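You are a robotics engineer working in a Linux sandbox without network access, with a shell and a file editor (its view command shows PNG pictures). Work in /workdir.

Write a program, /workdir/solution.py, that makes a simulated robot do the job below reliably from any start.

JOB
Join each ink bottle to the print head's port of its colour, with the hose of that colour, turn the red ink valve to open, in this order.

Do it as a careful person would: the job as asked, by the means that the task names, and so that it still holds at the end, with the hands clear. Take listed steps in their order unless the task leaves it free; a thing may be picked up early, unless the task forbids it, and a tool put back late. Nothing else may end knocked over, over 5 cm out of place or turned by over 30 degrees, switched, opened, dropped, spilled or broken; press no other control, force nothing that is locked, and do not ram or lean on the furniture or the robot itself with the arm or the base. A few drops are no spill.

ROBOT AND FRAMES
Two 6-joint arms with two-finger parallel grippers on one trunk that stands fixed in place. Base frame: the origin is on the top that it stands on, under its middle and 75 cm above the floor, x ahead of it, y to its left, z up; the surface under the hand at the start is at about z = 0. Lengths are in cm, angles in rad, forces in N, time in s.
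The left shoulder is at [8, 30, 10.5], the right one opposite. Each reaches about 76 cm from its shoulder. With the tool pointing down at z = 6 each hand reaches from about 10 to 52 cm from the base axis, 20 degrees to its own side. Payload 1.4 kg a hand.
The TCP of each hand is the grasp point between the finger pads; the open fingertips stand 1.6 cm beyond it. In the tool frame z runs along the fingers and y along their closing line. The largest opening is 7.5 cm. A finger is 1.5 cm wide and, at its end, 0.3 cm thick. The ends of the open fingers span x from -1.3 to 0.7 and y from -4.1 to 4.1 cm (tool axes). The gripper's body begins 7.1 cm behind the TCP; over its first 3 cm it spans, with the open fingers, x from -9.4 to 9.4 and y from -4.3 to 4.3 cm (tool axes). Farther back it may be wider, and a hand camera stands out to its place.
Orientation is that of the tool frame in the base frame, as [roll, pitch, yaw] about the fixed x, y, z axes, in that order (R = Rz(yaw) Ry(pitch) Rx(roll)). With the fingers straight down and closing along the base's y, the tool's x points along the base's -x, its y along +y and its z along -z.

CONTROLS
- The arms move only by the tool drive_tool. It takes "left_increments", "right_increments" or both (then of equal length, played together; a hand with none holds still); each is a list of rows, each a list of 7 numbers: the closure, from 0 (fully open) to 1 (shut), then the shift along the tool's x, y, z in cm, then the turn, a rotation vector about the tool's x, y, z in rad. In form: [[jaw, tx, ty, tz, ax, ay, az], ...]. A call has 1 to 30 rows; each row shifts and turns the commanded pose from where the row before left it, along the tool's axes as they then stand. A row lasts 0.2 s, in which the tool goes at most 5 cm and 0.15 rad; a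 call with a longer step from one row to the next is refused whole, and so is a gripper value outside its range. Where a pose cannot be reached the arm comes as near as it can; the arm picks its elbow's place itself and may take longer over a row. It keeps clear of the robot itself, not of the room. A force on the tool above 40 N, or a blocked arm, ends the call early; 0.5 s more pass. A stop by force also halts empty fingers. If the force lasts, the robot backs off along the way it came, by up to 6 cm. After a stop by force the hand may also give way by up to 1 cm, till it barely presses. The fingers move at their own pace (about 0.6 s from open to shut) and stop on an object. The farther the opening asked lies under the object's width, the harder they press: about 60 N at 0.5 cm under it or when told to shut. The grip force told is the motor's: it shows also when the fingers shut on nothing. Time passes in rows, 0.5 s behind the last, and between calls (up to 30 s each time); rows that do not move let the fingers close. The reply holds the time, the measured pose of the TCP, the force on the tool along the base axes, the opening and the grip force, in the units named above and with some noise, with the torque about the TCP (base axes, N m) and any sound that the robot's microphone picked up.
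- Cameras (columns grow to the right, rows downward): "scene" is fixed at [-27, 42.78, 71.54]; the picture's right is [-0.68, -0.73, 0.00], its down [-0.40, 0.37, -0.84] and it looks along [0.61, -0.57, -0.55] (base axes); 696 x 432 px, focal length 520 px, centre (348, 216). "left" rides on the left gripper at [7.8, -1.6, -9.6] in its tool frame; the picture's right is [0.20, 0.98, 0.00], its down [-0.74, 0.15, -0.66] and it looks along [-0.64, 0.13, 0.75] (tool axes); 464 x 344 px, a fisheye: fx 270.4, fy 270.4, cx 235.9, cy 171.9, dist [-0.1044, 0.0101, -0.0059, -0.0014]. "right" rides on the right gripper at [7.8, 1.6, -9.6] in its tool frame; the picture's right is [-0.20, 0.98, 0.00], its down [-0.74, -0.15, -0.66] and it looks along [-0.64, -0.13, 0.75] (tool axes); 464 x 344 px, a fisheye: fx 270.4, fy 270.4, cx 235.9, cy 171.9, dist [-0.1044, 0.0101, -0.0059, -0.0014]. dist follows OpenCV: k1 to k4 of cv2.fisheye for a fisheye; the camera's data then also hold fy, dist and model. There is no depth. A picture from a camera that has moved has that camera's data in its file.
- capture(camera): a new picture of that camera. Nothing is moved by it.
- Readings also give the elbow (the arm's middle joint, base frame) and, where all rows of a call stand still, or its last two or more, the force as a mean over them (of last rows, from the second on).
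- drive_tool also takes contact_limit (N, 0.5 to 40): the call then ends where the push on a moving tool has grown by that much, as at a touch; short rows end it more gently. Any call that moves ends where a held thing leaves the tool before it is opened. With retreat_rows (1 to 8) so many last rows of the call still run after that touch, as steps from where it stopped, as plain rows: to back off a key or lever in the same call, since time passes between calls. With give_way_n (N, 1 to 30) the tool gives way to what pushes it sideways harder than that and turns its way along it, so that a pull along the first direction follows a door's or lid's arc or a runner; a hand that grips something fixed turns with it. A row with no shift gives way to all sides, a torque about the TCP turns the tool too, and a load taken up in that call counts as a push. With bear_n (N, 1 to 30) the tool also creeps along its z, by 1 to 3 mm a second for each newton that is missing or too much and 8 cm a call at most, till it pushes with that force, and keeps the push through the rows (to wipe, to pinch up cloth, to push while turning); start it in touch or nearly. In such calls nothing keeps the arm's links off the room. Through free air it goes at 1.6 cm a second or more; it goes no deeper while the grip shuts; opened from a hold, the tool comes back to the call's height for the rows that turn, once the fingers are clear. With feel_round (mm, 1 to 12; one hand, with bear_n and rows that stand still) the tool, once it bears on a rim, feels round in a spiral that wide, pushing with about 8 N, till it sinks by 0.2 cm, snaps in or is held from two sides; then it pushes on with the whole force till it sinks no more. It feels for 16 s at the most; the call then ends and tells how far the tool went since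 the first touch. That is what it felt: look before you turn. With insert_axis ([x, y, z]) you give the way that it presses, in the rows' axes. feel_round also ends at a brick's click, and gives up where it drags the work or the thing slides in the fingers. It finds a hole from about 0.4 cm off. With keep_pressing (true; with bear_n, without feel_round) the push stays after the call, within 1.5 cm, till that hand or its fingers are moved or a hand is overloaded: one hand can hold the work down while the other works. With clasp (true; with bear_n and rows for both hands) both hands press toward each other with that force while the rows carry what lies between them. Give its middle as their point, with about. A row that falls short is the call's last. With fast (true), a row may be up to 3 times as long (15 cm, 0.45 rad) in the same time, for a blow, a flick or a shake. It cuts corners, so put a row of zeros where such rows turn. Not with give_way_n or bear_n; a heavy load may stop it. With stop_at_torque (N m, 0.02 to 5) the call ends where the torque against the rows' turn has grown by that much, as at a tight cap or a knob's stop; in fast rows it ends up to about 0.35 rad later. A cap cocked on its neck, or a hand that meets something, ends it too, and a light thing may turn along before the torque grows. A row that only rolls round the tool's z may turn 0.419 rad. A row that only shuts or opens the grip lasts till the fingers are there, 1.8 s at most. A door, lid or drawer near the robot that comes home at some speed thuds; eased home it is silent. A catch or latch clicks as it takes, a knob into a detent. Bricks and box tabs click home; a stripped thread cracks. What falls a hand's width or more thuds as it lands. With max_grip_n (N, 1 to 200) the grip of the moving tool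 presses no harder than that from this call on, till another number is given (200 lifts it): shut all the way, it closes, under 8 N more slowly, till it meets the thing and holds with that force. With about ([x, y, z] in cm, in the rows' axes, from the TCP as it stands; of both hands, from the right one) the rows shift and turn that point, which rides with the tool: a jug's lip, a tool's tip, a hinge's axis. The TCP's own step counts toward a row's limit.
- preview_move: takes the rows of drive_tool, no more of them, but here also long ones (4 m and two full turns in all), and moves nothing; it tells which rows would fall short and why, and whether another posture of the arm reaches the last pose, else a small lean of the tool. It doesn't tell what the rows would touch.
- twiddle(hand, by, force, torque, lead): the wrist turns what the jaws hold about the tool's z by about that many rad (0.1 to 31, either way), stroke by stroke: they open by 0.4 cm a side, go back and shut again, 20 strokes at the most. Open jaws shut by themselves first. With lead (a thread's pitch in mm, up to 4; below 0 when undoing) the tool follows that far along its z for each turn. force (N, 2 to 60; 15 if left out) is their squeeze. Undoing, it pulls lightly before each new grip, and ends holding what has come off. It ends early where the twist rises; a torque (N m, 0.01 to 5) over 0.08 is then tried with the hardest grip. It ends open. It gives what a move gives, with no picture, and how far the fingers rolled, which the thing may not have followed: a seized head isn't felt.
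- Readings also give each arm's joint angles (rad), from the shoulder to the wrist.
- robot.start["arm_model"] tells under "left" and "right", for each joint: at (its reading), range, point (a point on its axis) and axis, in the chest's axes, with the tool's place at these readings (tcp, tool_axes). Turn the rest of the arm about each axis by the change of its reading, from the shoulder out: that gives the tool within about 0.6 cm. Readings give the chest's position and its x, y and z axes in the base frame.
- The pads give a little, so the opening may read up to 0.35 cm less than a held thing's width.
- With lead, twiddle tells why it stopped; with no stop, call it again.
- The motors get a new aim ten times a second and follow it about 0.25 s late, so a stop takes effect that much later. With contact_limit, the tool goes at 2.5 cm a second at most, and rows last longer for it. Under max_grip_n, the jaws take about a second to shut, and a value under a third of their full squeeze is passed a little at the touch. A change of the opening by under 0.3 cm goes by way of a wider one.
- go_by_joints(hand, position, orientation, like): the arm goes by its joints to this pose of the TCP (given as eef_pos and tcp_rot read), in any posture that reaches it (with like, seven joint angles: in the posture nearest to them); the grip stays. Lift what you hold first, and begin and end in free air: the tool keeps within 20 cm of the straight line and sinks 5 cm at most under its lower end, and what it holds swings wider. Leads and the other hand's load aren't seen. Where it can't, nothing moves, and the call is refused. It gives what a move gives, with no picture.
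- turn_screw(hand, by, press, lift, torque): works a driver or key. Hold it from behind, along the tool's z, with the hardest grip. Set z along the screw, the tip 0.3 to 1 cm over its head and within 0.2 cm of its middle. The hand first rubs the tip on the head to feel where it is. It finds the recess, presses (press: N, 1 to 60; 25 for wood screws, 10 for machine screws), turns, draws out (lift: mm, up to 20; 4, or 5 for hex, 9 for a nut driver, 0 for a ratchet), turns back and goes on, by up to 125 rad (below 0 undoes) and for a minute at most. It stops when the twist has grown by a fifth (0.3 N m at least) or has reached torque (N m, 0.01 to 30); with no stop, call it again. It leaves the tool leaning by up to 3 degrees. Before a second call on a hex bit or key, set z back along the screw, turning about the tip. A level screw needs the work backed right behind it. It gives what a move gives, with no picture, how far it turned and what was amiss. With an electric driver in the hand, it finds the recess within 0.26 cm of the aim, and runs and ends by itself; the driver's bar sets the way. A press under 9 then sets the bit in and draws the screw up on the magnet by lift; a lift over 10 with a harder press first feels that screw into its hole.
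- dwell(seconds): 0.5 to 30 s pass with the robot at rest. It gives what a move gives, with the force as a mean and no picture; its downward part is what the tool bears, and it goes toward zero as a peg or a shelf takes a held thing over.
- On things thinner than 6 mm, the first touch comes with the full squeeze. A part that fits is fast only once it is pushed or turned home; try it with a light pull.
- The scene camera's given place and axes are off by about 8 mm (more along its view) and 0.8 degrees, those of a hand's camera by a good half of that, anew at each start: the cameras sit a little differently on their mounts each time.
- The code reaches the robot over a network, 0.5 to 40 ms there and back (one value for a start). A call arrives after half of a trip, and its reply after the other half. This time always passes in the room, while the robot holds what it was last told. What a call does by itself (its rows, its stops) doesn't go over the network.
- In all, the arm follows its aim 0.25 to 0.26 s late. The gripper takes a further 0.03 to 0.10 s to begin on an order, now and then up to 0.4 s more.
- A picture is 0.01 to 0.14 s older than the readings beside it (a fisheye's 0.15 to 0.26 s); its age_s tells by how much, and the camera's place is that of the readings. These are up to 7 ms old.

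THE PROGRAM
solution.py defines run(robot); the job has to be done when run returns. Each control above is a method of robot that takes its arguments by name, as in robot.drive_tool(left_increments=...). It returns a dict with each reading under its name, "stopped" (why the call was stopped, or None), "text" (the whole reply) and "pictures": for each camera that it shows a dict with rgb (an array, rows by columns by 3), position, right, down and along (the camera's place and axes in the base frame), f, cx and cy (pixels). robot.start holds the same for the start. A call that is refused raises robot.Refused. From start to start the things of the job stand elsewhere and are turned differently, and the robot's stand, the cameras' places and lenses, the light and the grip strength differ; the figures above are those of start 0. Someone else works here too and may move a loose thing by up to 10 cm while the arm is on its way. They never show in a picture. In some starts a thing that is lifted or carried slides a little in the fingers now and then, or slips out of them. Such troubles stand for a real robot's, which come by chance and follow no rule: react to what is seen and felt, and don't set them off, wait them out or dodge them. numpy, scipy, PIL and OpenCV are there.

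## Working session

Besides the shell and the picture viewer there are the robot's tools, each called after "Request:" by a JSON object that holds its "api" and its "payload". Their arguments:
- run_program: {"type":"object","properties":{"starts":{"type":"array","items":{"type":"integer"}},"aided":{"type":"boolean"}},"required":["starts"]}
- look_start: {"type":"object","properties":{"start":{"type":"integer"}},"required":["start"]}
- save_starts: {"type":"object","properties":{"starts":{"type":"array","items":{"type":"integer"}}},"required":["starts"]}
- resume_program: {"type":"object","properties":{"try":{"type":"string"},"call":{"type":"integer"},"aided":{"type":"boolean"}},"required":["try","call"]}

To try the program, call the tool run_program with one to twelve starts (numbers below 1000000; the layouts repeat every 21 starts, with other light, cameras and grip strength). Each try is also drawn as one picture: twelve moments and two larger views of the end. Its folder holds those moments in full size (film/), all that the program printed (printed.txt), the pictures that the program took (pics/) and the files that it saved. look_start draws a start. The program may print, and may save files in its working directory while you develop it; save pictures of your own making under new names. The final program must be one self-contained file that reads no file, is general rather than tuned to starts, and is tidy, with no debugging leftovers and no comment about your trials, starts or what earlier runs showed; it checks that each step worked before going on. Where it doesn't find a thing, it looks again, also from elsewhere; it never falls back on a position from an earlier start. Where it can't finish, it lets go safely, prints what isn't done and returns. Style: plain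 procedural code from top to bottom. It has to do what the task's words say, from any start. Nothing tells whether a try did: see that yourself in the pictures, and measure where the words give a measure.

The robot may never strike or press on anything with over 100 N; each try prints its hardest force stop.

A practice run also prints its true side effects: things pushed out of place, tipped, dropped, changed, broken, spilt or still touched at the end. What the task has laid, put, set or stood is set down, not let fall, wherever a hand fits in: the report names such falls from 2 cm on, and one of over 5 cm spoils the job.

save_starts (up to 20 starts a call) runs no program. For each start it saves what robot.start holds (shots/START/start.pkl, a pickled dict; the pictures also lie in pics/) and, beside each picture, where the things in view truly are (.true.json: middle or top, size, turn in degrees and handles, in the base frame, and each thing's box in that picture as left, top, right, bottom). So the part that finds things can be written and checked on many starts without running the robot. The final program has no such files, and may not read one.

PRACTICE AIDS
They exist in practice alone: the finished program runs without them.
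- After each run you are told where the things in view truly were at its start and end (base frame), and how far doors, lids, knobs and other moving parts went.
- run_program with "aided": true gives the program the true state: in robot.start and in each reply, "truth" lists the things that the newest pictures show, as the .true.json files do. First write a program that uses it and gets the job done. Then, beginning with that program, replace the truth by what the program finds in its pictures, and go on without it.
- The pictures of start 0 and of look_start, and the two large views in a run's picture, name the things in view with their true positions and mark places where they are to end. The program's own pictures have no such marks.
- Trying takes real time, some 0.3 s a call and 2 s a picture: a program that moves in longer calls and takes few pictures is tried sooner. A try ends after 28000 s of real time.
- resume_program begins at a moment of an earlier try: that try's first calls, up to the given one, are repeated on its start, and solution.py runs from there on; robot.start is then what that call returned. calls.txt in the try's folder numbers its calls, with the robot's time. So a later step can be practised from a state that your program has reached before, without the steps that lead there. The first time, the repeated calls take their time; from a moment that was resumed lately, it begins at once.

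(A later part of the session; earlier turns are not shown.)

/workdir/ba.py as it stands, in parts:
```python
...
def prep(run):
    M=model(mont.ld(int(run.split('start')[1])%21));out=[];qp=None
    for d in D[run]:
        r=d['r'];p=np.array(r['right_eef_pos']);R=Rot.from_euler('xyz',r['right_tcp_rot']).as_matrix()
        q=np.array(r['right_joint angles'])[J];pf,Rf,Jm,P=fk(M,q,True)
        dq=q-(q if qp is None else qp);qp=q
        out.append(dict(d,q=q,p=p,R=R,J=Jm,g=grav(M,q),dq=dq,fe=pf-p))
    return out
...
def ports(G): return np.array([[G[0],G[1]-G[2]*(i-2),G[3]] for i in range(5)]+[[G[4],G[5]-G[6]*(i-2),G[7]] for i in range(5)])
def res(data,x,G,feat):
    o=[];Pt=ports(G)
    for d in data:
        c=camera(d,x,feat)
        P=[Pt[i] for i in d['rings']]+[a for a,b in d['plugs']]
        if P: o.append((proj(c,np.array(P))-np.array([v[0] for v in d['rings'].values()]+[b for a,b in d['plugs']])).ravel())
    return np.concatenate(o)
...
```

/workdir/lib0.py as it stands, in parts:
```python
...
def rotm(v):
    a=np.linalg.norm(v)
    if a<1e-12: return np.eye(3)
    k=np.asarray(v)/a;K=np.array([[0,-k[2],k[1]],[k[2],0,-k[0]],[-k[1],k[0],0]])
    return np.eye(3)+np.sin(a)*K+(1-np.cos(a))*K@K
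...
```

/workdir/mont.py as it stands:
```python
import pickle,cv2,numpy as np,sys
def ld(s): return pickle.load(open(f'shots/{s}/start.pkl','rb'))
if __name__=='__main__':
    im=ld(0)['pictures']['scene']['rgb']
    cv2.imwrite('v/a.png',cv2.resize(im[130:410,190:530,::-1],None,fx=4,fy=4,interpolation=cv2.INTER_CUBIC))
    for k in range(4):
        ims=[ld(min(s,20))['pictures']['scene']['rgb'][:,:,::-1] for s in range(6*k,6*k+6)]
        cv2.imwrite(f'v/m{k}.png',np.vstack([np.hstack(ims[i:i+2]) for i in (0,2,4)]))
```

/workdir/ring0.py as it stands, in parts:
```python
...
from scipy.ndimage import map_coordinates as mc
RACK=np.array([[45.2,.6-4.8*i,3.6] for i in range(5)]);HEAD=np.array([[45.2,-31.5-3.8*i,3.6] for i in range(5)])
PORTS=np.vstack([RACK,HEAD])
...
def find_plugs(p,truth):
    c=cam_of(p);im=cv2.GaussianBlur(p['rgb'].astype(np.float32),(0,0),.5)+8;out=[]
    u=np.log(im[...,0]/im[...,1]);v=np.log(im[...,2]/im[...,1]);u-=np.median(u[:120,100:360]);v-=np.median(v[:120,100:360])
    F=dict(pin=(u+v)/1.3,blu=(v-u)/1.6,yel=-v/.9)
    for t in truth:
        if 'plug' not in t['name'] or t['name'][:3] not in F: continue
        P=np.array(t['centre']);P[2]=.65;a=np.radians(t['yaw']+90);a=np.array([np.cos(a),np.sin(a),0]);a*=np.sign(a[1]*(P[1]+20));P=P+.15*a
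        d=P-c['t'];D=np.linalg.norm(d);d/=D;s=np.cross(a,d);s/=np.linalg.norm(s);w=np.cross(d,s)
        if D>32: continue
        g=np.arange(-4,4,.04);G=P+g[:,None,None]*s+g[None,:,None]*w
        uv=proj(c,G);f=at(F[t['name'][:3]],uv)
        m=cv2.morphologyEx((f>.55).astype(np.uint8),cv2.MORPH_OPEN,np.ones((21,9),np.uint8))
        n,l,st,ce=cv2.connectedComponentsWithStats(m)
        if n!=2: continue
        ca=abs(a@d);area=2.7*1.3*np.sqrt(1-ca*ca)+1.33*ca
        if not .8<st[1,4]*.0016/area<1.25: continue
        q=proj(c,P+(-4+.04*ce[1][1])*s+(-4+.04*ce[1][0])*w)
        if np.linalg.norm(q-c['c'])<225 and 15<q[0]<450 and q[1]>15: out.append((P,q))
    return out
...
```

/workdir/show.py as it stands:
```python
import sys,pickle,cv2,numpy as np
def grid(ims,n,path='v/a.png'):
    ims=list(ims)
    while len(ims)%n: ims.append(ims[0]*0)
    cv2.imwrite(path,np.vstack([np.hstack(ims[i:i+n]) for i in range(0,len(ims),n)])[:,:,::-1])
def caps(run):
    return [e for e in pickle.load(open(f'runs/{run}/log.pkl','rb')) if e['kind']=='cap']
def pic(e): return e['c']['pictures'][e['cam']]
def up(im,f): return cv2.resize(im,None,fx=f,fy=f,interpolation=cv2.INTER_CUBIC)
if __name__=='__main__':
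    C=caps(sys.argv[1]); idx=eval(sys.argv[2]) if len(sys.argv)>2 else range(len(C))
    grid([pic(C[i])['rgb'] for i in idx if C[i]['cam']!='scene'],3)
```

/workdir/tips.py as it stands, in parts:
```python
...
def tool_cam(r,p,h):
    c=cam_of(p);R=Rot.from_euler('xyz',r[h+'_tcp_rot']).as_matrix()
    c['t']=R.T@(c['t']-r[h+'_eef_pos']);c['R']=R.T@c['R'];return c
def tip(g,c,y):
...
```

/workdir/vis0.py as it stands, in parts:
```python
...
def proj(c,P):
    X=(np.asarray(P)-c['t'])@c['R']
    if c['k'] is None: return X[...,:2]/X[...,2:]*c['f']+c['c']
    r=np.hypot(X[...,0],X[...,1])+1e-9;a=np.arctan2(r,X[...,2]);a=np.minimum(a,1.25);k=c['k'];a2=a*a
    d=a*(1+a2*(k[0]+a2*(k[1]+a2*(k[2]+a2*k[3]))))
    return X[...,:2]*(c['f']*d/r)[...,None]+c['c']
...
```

View /workdir/v/a.png

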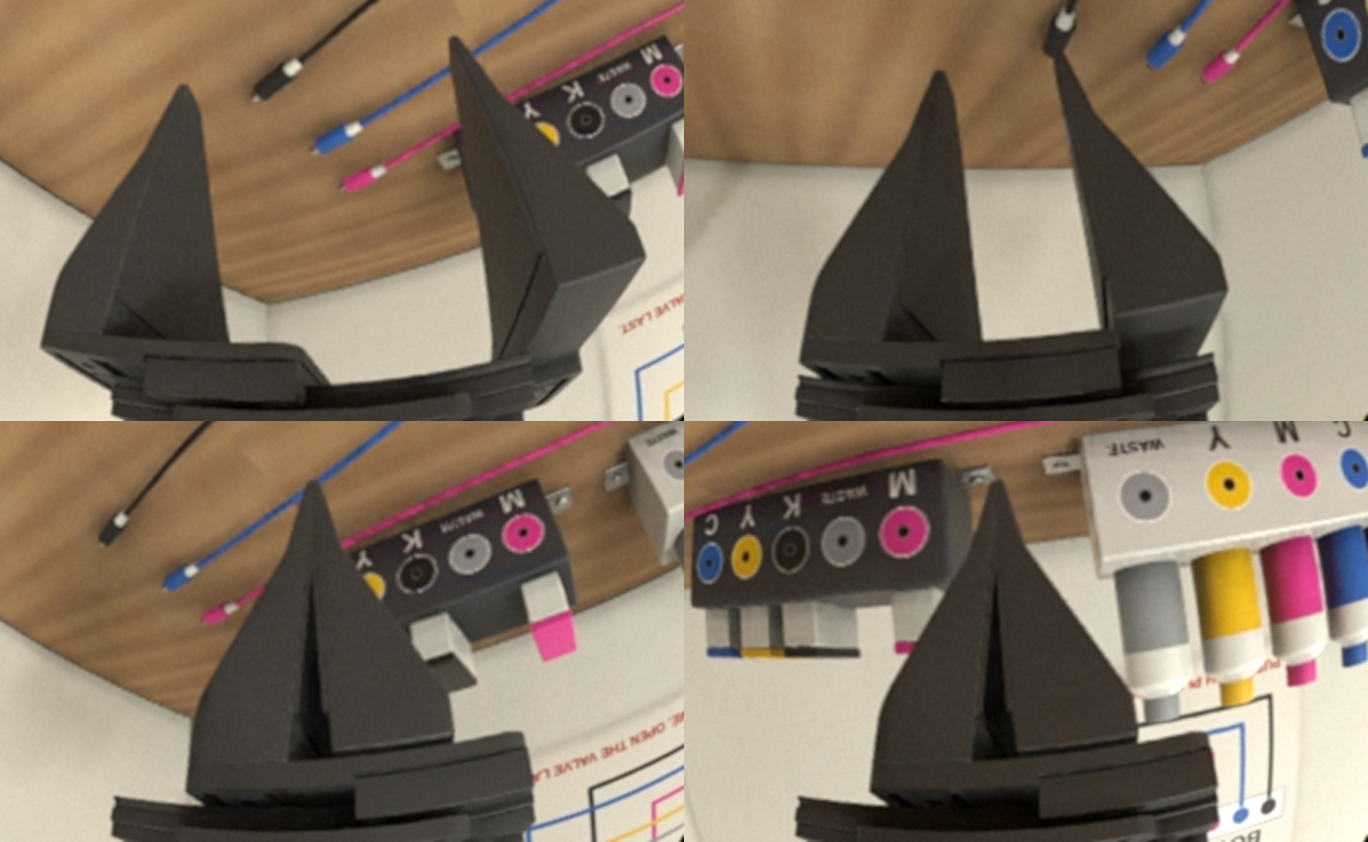

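```bash
cd /workdir; cat > t1.py <<'E'
from tips import *
C=caps('006_start0');c=tool_cam(C[0]['r'],pic(C[0]),'right');c['t']+=[.1,0,.15]
for name,sg,obs in [('outer',1,[(7.49,417.2,252.8),(2.98,361.1,271.7),(0,311.7,285)]),('rail',-1,[(7.49,227.8,302.2),(0,351.1,283.9)]),('base',-1,[(7.49,83.3,302.2),(0,164.4,316.7)]),('kink',1,[(2.98,60+(1100-684)/1.8,110+116/1.8),(0,60+343/1.8,110+(550-421)/1.8)])]:
    f=least_squares(lambda x:np.concatenate([proj(c,x+[0,sg*w/2,0])-[u,v] for w,u,v in obs]),[2,0,-4]);print(name,f.x,f.fun)
for uv in [(60+113/1.8,110+(800-421)/1.8),(60+532/1.8,110+(780-421)/1.8)]:
    d=ray(c,np.array(uv));print(c['t']+d*(-7.2-c['t'][2])/d[2])
X=[]
for s in range(21):
    r=mont.ld(s);h='right'
    p=r['pictures'][h];c=tool_cam(r,p,h);g=cv2.GaussianBlur(p['rgb'][...,0].astype(np.float32),(0,0),.6)
    (a,n1),(b,n2)=tip(g,c,3.85),tip(g,c,-3.85)
    f=least_squares(lambda x:np.r_[proj(c,x+[0,3.85,0])-a,proj(c,x-[0,3.85,0])-b],[0,0,1.6]);print(s,f.x,np.abs(f.fun).max().round(1),n1,n2,c['t'])
E
python3 t1.py
sed -i 's/P=P+.15\*a/pass/; s/area=2.7/area=2.6/; s/RACK=np.array(\[\[45.2,.6-4.8\*i,3.6\]/RACK=np.array([[45,1.1-4.8*i,4]/; s/45.2,-31.5-3.8\*i,3.6/45,-30.9-3.8*i,4/' ring0.py; python3 ring0.py 006_start1 006_start0 006_start4 006_start6 >/dev/null
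cat > t2.py <<'E'
from ba import *
from tips import tip,tool_cam
G=np.array([45,-8.5,4.8,4,45,-38.5,3.8,4])
data={r:prep(r) for r in D};TP={}
for r in D:
    C=caps(r);c=tool_cam(C[0]['r'],pic(C[0]),'right');g=lambda I:cv2.GaussianBlur(np.median([pic(C[i])['rgb'][...,0] for i in I],0).astype(np.float32),(0,0),.6)
    TP[r]=(c,np.array([tip(g([0]),c,3.85)[0],tip(g([0]),c,-3.85)[0],tip(g([3,4,5]),c,0)[0]]))
def tres(r,x,t):
    c=dict(TP[r][0]);c['t']=c['t']+x[6:9];c['R']=c['R']@rotm(x[9:12])
    return (proj(c,np.array([[t[0],y,t[1]] for y in (3.85,-3.85,0)]))-TP[r][1]).ravel()*2
for name,n,feat in [('off',0,lambda d,y:0),('dir',1,lambda d,y:np.r_[y[0]*np.tanh(d['dq'][0]/.02),0,0,0,0,0]),('sag',7,lambda d,y:y[:6]*d['g']+np.r_[y[6]*np.tanh(d['dq'][0]/.02),0,0,0,0,0]),('all',18,lambda d,y:y[:6]*d['g']+y[6:12]*np.tanh(d['g']/.1)+y[12:]*np.tanh(d['dq']/.02))]:
    s1=np.r_[[.03]*6,[.4]*3,[.01]*3];sg=np.r_[np.tile(s1,4),[.02]*n,.5,.5]
    def f(z):
        x=z*sg;o=[]
        for k,r in enumerate(D): o+=[res(data[r],np.r_[x[12*k:12*k+12],x[48:-2]],G,feat)]
        for k,r in enumerate(D): o+=[tres(r,x[12*k:12*k+12],x[-2:]+[.3,1.55])]
        return np.concatenate(o+[z*.5])
    s=least_squares(f,sg*0,loss='soft_l1',max_nfev=12);x=s.x*sg;r=s.fun[:-len(sg)]
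    print(name,'med %.2f 90%% %.2f'%(np.median(np.abs(r)),np.percentile(np.abs(r),90)),np.degrees(x[48:-2]),x[-2:]+[.3,1.55],'\n  tipres',r[-24:]/2)
    for k in range(4): y=x[12*k:];print('    ',np.degrees(y[:6]),y[6:9],np.degrees(y[9:12]))
print([d['g'] for d in data[list(D)[0]][::5]])
E
python3 t2.py
```

```text
outer [ 0.75  2.4  -6.41] [ 1.19  0.84 -1.33  0.94  0.53 -1.7 ]
rail [ 0.49  3.61 -6.6 ] [ 0.01  0.14 -0.04 -0.14]
base [ 0.49 -2.18 -7.09] [-0.33  1.43  0.08 -1.16]
kink [ 1.35  0.83 -2.37] [ 0.07  0.47 -0.07 -0.47]
[-0.51 -4.52 -7.2 ]
[-0.67  3.9  -7.2 ]
0 [0.29 0.02 1.4 ] 1.3 250 322 [ 7.86  1.66 -9.63]
1 [1.14 0.14 1.18] 0.4 320 312 [ 7.86  1.59 -9.64]
2 [-0.4   0.61  2.28] 2.0 264 109 [ 7.86  1.59 -9.64]
3 [0.76 0.24 1.34] 0.1 262 310 [ 7.79  1.63 -9.6 ]
4 [-0.23  0.05  1.76] 0.2 250 298 [ 7.8   1.57 -9.62]
5 [ 0.21 -0.04  1.36] 0.3 252 311 [ 7.8   1.63 -9.62]
6 [-2.12 -1.95  6.43] 0.6 747 309 [ 7.87  1.57 -9.61]
7 [-1.86  1.12  5.88] 6.2 252 942 [ 7.99  1.66 -9.48]
8 [1.   0.02 1.04] 1.2 574 324 [ 7.86  1.59 -9.61]
9 [-1.63  1.09  5.76] 6.5 246 1060 [ 7.78  1.63 -9.62]
10 [0.11 0.37 1.7 ] 0.1 284 324 [ 7.83  1.57 -9.61]
11 [ 0.04 -0.33  2.01] 1.0 237 316 [ 7.83  1.64 -9.64]
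12 [-1.87  1.4   5.18] 2.2 377 735 [ 7.85  1.64 -9.61]
13 [ 0.81 -0.46  1.82] 1.1 261 319 [ 7.87  1.61 -9.61]
14 [-0.95 -0.35  3.07] 0.7 220 294 [ 7.24  1.46 -9.  ]
15 [0.8  0.15 1.55] 0.2 266 318 [ 7.84  1.59 -9.64]
16 [ 0.15 -0.17  1.98] 0.8 264 304 [ 7.83  1.65 -9.62]
17 [ 0.43 -0.26  1.99] 1.2 200 311 [ 7.88  1.62 -9.63]
18 [-2.74 -2.13  6.35] 1.3 221 294 [ 7.84  1.6  -9.65]
19 [0.9  0.11 1.14] 0.4 283 326 [ 7.78  1.67 -9.61]
20 [ 0.19 -0.22  1.96] 0.5 239 316 [ 7.8   1.6  -9.62]
off med 0.57 90% 2.14 [] [0.28 1.63] 
  tipres [-2.5  -4.58  0.06 -4.84 -0.62 -3.15 -0.37 -0.2  -0.96 -2.53  0.01 -0.22 -0.48  0.22  0.26 -1.1   0.31  1.17 -0.13 -5.71 -2.4  -5.3  -1.23 -4.64]
     [-0.13  0.79 -0.17  0.6  -0.06  1.01] [-0.87 -0.16  0.23] [-0.29  0.09  0.19]
     [-0.02  0.56 -0.04  1.12  0.58  0.04] [-0.02 -0.05  0.25] [-0.24  0.18  0.16]
     [ 0.23  0.28 -0.24  0.46 -0.01 -1.52] [ 0.63 -0.05 -0.2 ] [-0.28 -0.04 -0.21]
     [0.36 0.8  0.03 1.58 1.53 1.01] [-0.64 -0.09 -0.28] [-0.33  0.07  0.13]
dir med 0.46 90% 1.72 [-0.16] [0.27 1.57] 
  tipres [-2.44 -2.64 -0.01 -2.96 -0.64 -1.17 -0.25 -0.13 -1.22 -2.36 -0.06 -0.11 -0.83  0.73  0.31 -0.62  0.18  1.69 -0.08 -6.56 -2.76 -6.07 -1.41 -5.49]
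     [-0.32  0.83 -0.25  0.58 -0.17  0.81] [-0.82 -0.15  0.23] [-0.26  0.14  0.2 ]
     [-0.12  0.67 -0.07  1.12  0.48 -0.07] [-0.04 -0.06  0.22] [-0.28  0.23  0.18]
     [ 0.1   0.42 -0.25  0.36 -0.08 -1.66] [ 0.67 -0.05 -0.27] [-0.3   0.03 -0.18]
     [0.28 0.97 0.01 1.58 1.43 0.94] [-0.71 -0.09 -0.32] [-0.36  0.08  0.12]
sag med 0.38 90% 1.46 [-0.   -0.    0.09  0.18  0.61  1.54 -0.15] [0.11 1.58] 
  tipres [-0.77  0.87 -0.03 -0.46  0.26  1.89  0.18  0.46 -1.73 -1.55 -0.11  0.61 -1.11  0.4   0.28 -1.37  0.04  1.12  0.25  2.37 -2.23  1.98 -0.9   3.28]
     [-0.25  0.74 -1.03  1.07 -0.22  1.34] [-0.83 -0.22  0.48] [-0.66  0.42 -0.12]
     [-0.12  0.91 -1.05  1.93  0.36 -0.  ] [-0.07 -0.09  0.43] [-1.05  0.44  0.33]
     [-0.01  0.81 -1.19  0.89 -0.29 -1.5 ] [ 0.6  -0.05 -0.25] [-0.71  0.16 -0.28]
     [ 0.12  1.1  -1.51  2.46  1.51  1.16] [-0.48 -0.11 -0.12] [-0.28  0.42  0.  ]
all med 0.40 90% 1.54 [-0.    0.01 -0.1   0.56 -0.11  0.02 -0.    0.48 -0.12  0.79  0.09  0.16 -0.3  -0.06 -0.02 -0.03 -0.18 -0.25] [0.21 1.61] 
  tipres [-1.17  0.43  0.02  0.05 -0.01  1.97 -0.26  0.35 -1.09 -1.97  0.    0.35 -0.65  0.07  0.07 -1.21  0.12  1.04  0.15 -1.14 -2.36 -0.95 -1.11 -0.03]
     [-0.25  0.2  -0.11  0.16 -0.19  0.88] [-0.81 -0.16  0.44] [-0.24  0.08  0.16]
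     [-0.14  0.35  0.01  0.66  0.42 -0.05] [-0.09 -0.05  0.25] [-0.2   0.19  0.16]
     [ 0.06  0.08 -0.12 -0.04 -0.23 -1.64] [ 0.55 -0.05 -0.23] [-0.26 -0.01 -0.2 ]
     [ 0.15  0.45 -0.06  1.12  1.39  0.85] [-0.55 -0.06 -0.17] [-0.21  0.06  0.1 ]
[array([ 0.  ,  4.86,  5.24,  0.18, -0.07, -0.  ]), array([ 0.  ,  5.56,  5.26,  0.19,  0.09, -0.  ]), array([ 0.  ,  8.69,  5.61,  0.73, -0.12,  0.  ]), array([0.  , 4.45, 5.65, 0.94, 0.01, 0.  ]), array([ 0.  ,  2.96,  5.91,  0.96,  0.2 , -0.08]), array([ 0.  ,  3.17,  5.89,  0.92, -0.04,  0.  ])]
```

```bash
cd /workdir; cat > t2.py <<'E'
from ba import *
from tips import tip,tool_cam
G=np.array([45,-8.5,4.8,4,45,-38.5,3.8,4]);Pt=ports(G)
for r in D:
    data=prep(r)
    C=caps(r);tc=tool_cam(C[0]['r'],pic(C[0]),'right');g=lambda I:cv2.GaussianBlur(np.median([pic(C[i])['rgb'][...,0] for i in I],0).astype(np.float32),(0,0),.6)
    TP=np.array([tip(g([0]),tc,3.85)[0],tip(g([0]),tc,-3.85)[0],tip(g([3,4,5]),tc,0)[0]])
    idx=np.concatenate([[k]*(len(d['rings'])+len(d['plugs'])) for k,d in enumerate(data)]).astype(int)
    P=np.array(sum([[Pt[i] for i in d['rings']]+[a for a,b in d['plugs']] for d in data],[]));U=np.array(sum([[v[0] for v in d['rings'].values()]+[b for a,b in d['plugs']] for d in data],[]))
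    a=lambda k:np.array([d[k] for d in data])[idx]
    Jm,p,R,gr,dq=a('J'),a('p'),a('R'),a('g'),a('dq');ct=np.array([d['c']['t'] for d in data])[idx];cR=np.array([d['c']['R'] for d in data])[idx]
    B=dict(q=[.03]*6,mt=[.4]*3,mr=[.01]*3,dir=[.005]*6,bt=[.5]*3,br=[.01]*3,lens=[.01,3,3,.01],sag=[.005]*6,play=[.01]*6)
    print(r)
    for use in ['q mt mr dir','q mt mr dir bt','q mt mr dir bt br','q mt mr dir lens','q mt mr dir sag play','q mt mr dir sag play bt','q mt mr dir bt br lens sag play']:
        use=use.split();sg=np.concatenate([B[k] for k in use])
        def un(z):
            x={k:np.zeros(len(v)) for k,v in B.items()};i=0
            for k in use: x[k]=(z*sg)[i:i+len(B[k])];i+=len(B[k])
            return x
        def f(z):
            x=un(z);e=np.einsum('nij,nj->ni',Jm,x['q']+x['dir']*np.tanh(dq/.02)+x['sag']*gr+x['play']*np.tanh(gr/.1))
            X=Rot.from_rotvec(-e[:,3:]).apply((P-[6,-30,0])@rotm(x['br'])+[6,-30,0]-x['bt']-p-e[:,:3])-(ct-p)-R@x['mt']
            X=np.einsum('ni,nij->nj',X,cR)@rotm(x['mr'])
            c=dict(tc,t=0,R=np.eye(3),f=tc['f']*(1+x['lens'][0]),c=tc['c']+x['lens'][1:3],k=tc['k']+[x['lens'][3],0,0,0])
            T=(np.array([[.3,y,1.6] for y in (3.85,-3.85,0)])-tc['t']-x['mt'])@tc['R']@rotm(x['mr'])
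            return np.r_[(proj(c,X)-U).ravel(),2*(proj(c,T)-TP).ravel(),z*.4]
        s=least_squares(f,sg*0,loss='soft_l1');x=un(s.x);e=s.fun[:-len(sg)]
        print('  %.2f %.2f'%(np.median(np.abs(e)),np.percentile(np.abs(e),90)),'tip',np.round(e[-6:]/2,1),*[f"{k}{np.degrees(x[k]) if k in('q','mr','br','sag','play') else x[k]*[100,1,1,100] if k=='lens' else x[k]}" for k in use if k not in('dir','mr') and (k not in ('q','mt') or len(use) in(4,9))])
E
python3 t2.py
```

```text
006_start1
  0.31 1.11 tip [-0.8  0.1 -0.3 -1.3  0.2  1. ] q[-0.31  0.69 -0.5   1.02 -0.23  1.34] mt[-0.69 -0.24  0.49]
  0.22 0.56 tip [-1.8 -0.   1.  -0.3  0.1  1.6] bt[ 0.36 -0.01  0.03]
  0.22 0.58 tip [-1.8 -0.   1.  -0.3  0.1  1.6] bt[ 0.44 -0.04 -0.67] br[-0.   -1.08  0.08]
  0.30 1.10 tip [-0.8  0.1 -0.2 -1.1  0.1  1.1] lens[ 0.09  0.9  -0.34 -0.04]
  0.24 1.10 tip [-0.3  0.1 -0.7 -0.8  0.1  1.3] sag[ 0.    0.01 -0.05  0.4  -0.03  0.01] play[ 0.    0.05 -0.04 -0.42  0.15  0.27]
  0.19 0.53 tip [-1.5 -0.   0.6 -0.4  0.1  1.5] sag[ 0.    0.05 -0.06  0.28 -0.09  0.01] play[ 0.   -0.02  0.01 -0.13  0.07  0.14] bt[ 0.37 -0.   -0.17]
  0.19 0.52 tip [-0.8 -0.1  0.2 -0.4  0.2  1.5] q[-0.07  0.05  0.58  0.72 -0.1   0.99] mt[-0.83 -0.17  0.53] bt[ 0.48 -0.05 -0.88] br[ 0.02 -1.35  0.06] lens[-0.91  0.08  0.35  0.44] sag[ 0.    0.04 -0.13  0.36 -0.08  0.  ] play[ 0.    0.01  0.06 -0.    0.09  0.03]
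006_start0
  0.60 1.85 tip [ 0.   0.1 -1.6 -2.  -0.2  0.2] q[-0.21  0.89 -0.53  1.74  0.31 -0.14] mt[ 0.09 -0.07  0.41]
  0.24 0.67 tip [-1.5  0.1  0.7 -0.6  0.1  1.1] bt[0.77 0.03 0.52]
  0.24 0.64 tip [-1.4  0.   0.7 -0.6  0.1  1. ] bt[ 0.84  0.09 -0.35] br[-0.07 -1.18  0.15]
  0.58 1.88 tip [-0.3  0.2 -0.8 -1.9  0.1  0.3] lens[ 1.06  5.11 -1.75 -0.7 ]
  0.45 1.97 tip [ 0.1  0.  -1.5 -1.3 -0.1  0.5] sag[-0.   -0.03  0.11  0.24 -0.13  0.02] play[-0.    0.13 -0.16 -0.39  0.1   0.52]
  0.18 0.62 tip [-1.4  0.1  0.5 -0.8  0.   1. ] sag[-0.    0.04 -0.03  0.23  0.08  0.01] play[ 0.    0.02  0.06 -0.01 -0.01  0.14] bt[0.77 0.05 0.29]
  0.19 0.57 tip [-0.7  0.   0.1 -0.6  0.2  1. ] q[-0.15  0.13  1.07  1.01  0.47 -0.68] mt[-0.01  0.11  0.27] bt[ 0.88  0.09 -0.69] br[-0.06 -1.48  0.3 ] lens[-0.8   0.77 -0.    0.39] sag[ 0.    0.03 -0.1   0.33  0.04  0.01] play[0.   0.01 0.12 0.04 0.03 0.05]
006_start4
  0.26 0.79 tip [-0.7 -0.1 -0.1 -2.2  0.1  0.4] q[ 0.02  0.61 -0.48  0.73 -0.21 -1.27] mt[ 0.73 -0.11 -0.19]
  0.19 0.54 tip [-0.7 -0.1  0.2 -0.5  0.1  1.3] bt[0.12 0.12 0.79]
  0.19 0.53 tip [-0.6 -0.1  0.2 -0.5  0.2  1.3] bt[ 0.23  0.16 -0.48] br[-0.05 -1.74  0.  ]
  0.23 0.76 tip [-0.7 -0.2  0.1 -1.6  0.1  0.7] lens[-0.06  2.49 -1.94  0.04]
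  0.23 0.69 tip [-0.4  0.  -0.4 -2.3  0.1  0.4] sag[ 0.    0.05 -0.01  0.32 -0.27  0.01] play[ 0.    0.02 -0.04 -0.25  0.03  0.31]
  0.17 0.48 tip [-0.3 -0.1 -0.1 -0.5  0.2  1.3] sag[ 0.    0.04  0.    0.26 -0.18  0.01] play[0.   0.06 0.02 0.15 0.1  0.21] bt[0.12 0.18 0.61]
  0.15 0.45 tip [-0.2 -0.1 -0.1 -0.4  0.2  1.4] q[-0.1   0.46  0.46 -0.04 -0.14 -2.04] mt[ 0.59 -0.05 -0.14] bt[ 0.23  0.17 -0.56] br[-0.02 -1.64  0.05] lens[-0.16  1.27 -0.32  0.09] sag[ 0.    0.04 -0.05  0.31 -0.25  0.01] play[0.   0.05 0.05 0.04 0.12 0.19]
006_start6
  0.73 2.38 tip [ 0.2  0.1 -2.1 -1.6 -0.6  0.2] q[-0.07  1.35 -1.1   2.43  1.38  1.54] mt[-0.36 -0.22 -0.21]
  0.23 0.58 tip [-1.2 -0.   1.  -0.3  0.1  1. ] bt[0.93 0.14 0.59]
  0.22 0.53 tip [-1.1 -0.1  1.  -0.2  0.1  1. ] bt[ 1.05  0.17 -0.93] br[-0.07 -2.13  0.36]
  0.60 2.24 tip [-0.5  0.2 -0.3 -1.4 -0.   0.5] lens[ 2.32  8.19 -2.45 -1.65]
  0.54 2.66 tip [ 0.4  0.  -1.9 -0.9 -0.5  0.6] sag[-0.   -0.05  0.18  0.14 -0.2   0.02] play[-0.    0.18 -0.23 -1.35  0.19  0.54]
  0.17 0.52 tip [-0.8  0.   0.6 -0.3  0.   0.9] sag[-0.    0.05 -0.05  0.31 -0.12  0.  ] play[-0.    0.05  0.05 -0.22  0.12 -0.05] bt[0.94 0.18 0.4 ]
  0.17 0.45 tip [-0.4 -0.1  0.3 -0.2  0.1  0.9] q[0.01 0.43 0.83 1.55 1.6  1.04] mt[-0.48 -0.06 -0.45] bt[ 1.08  0.17 -1.05] br[-0.04 -2.19  0.28] lens[-0.74  0.3  -0.06  0.38] sag[-0.    0.05 -0.1   0.36 -0.12  0.  ] play[-0.    0.05  0.09 -0.03  0.12 -0.12]
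```

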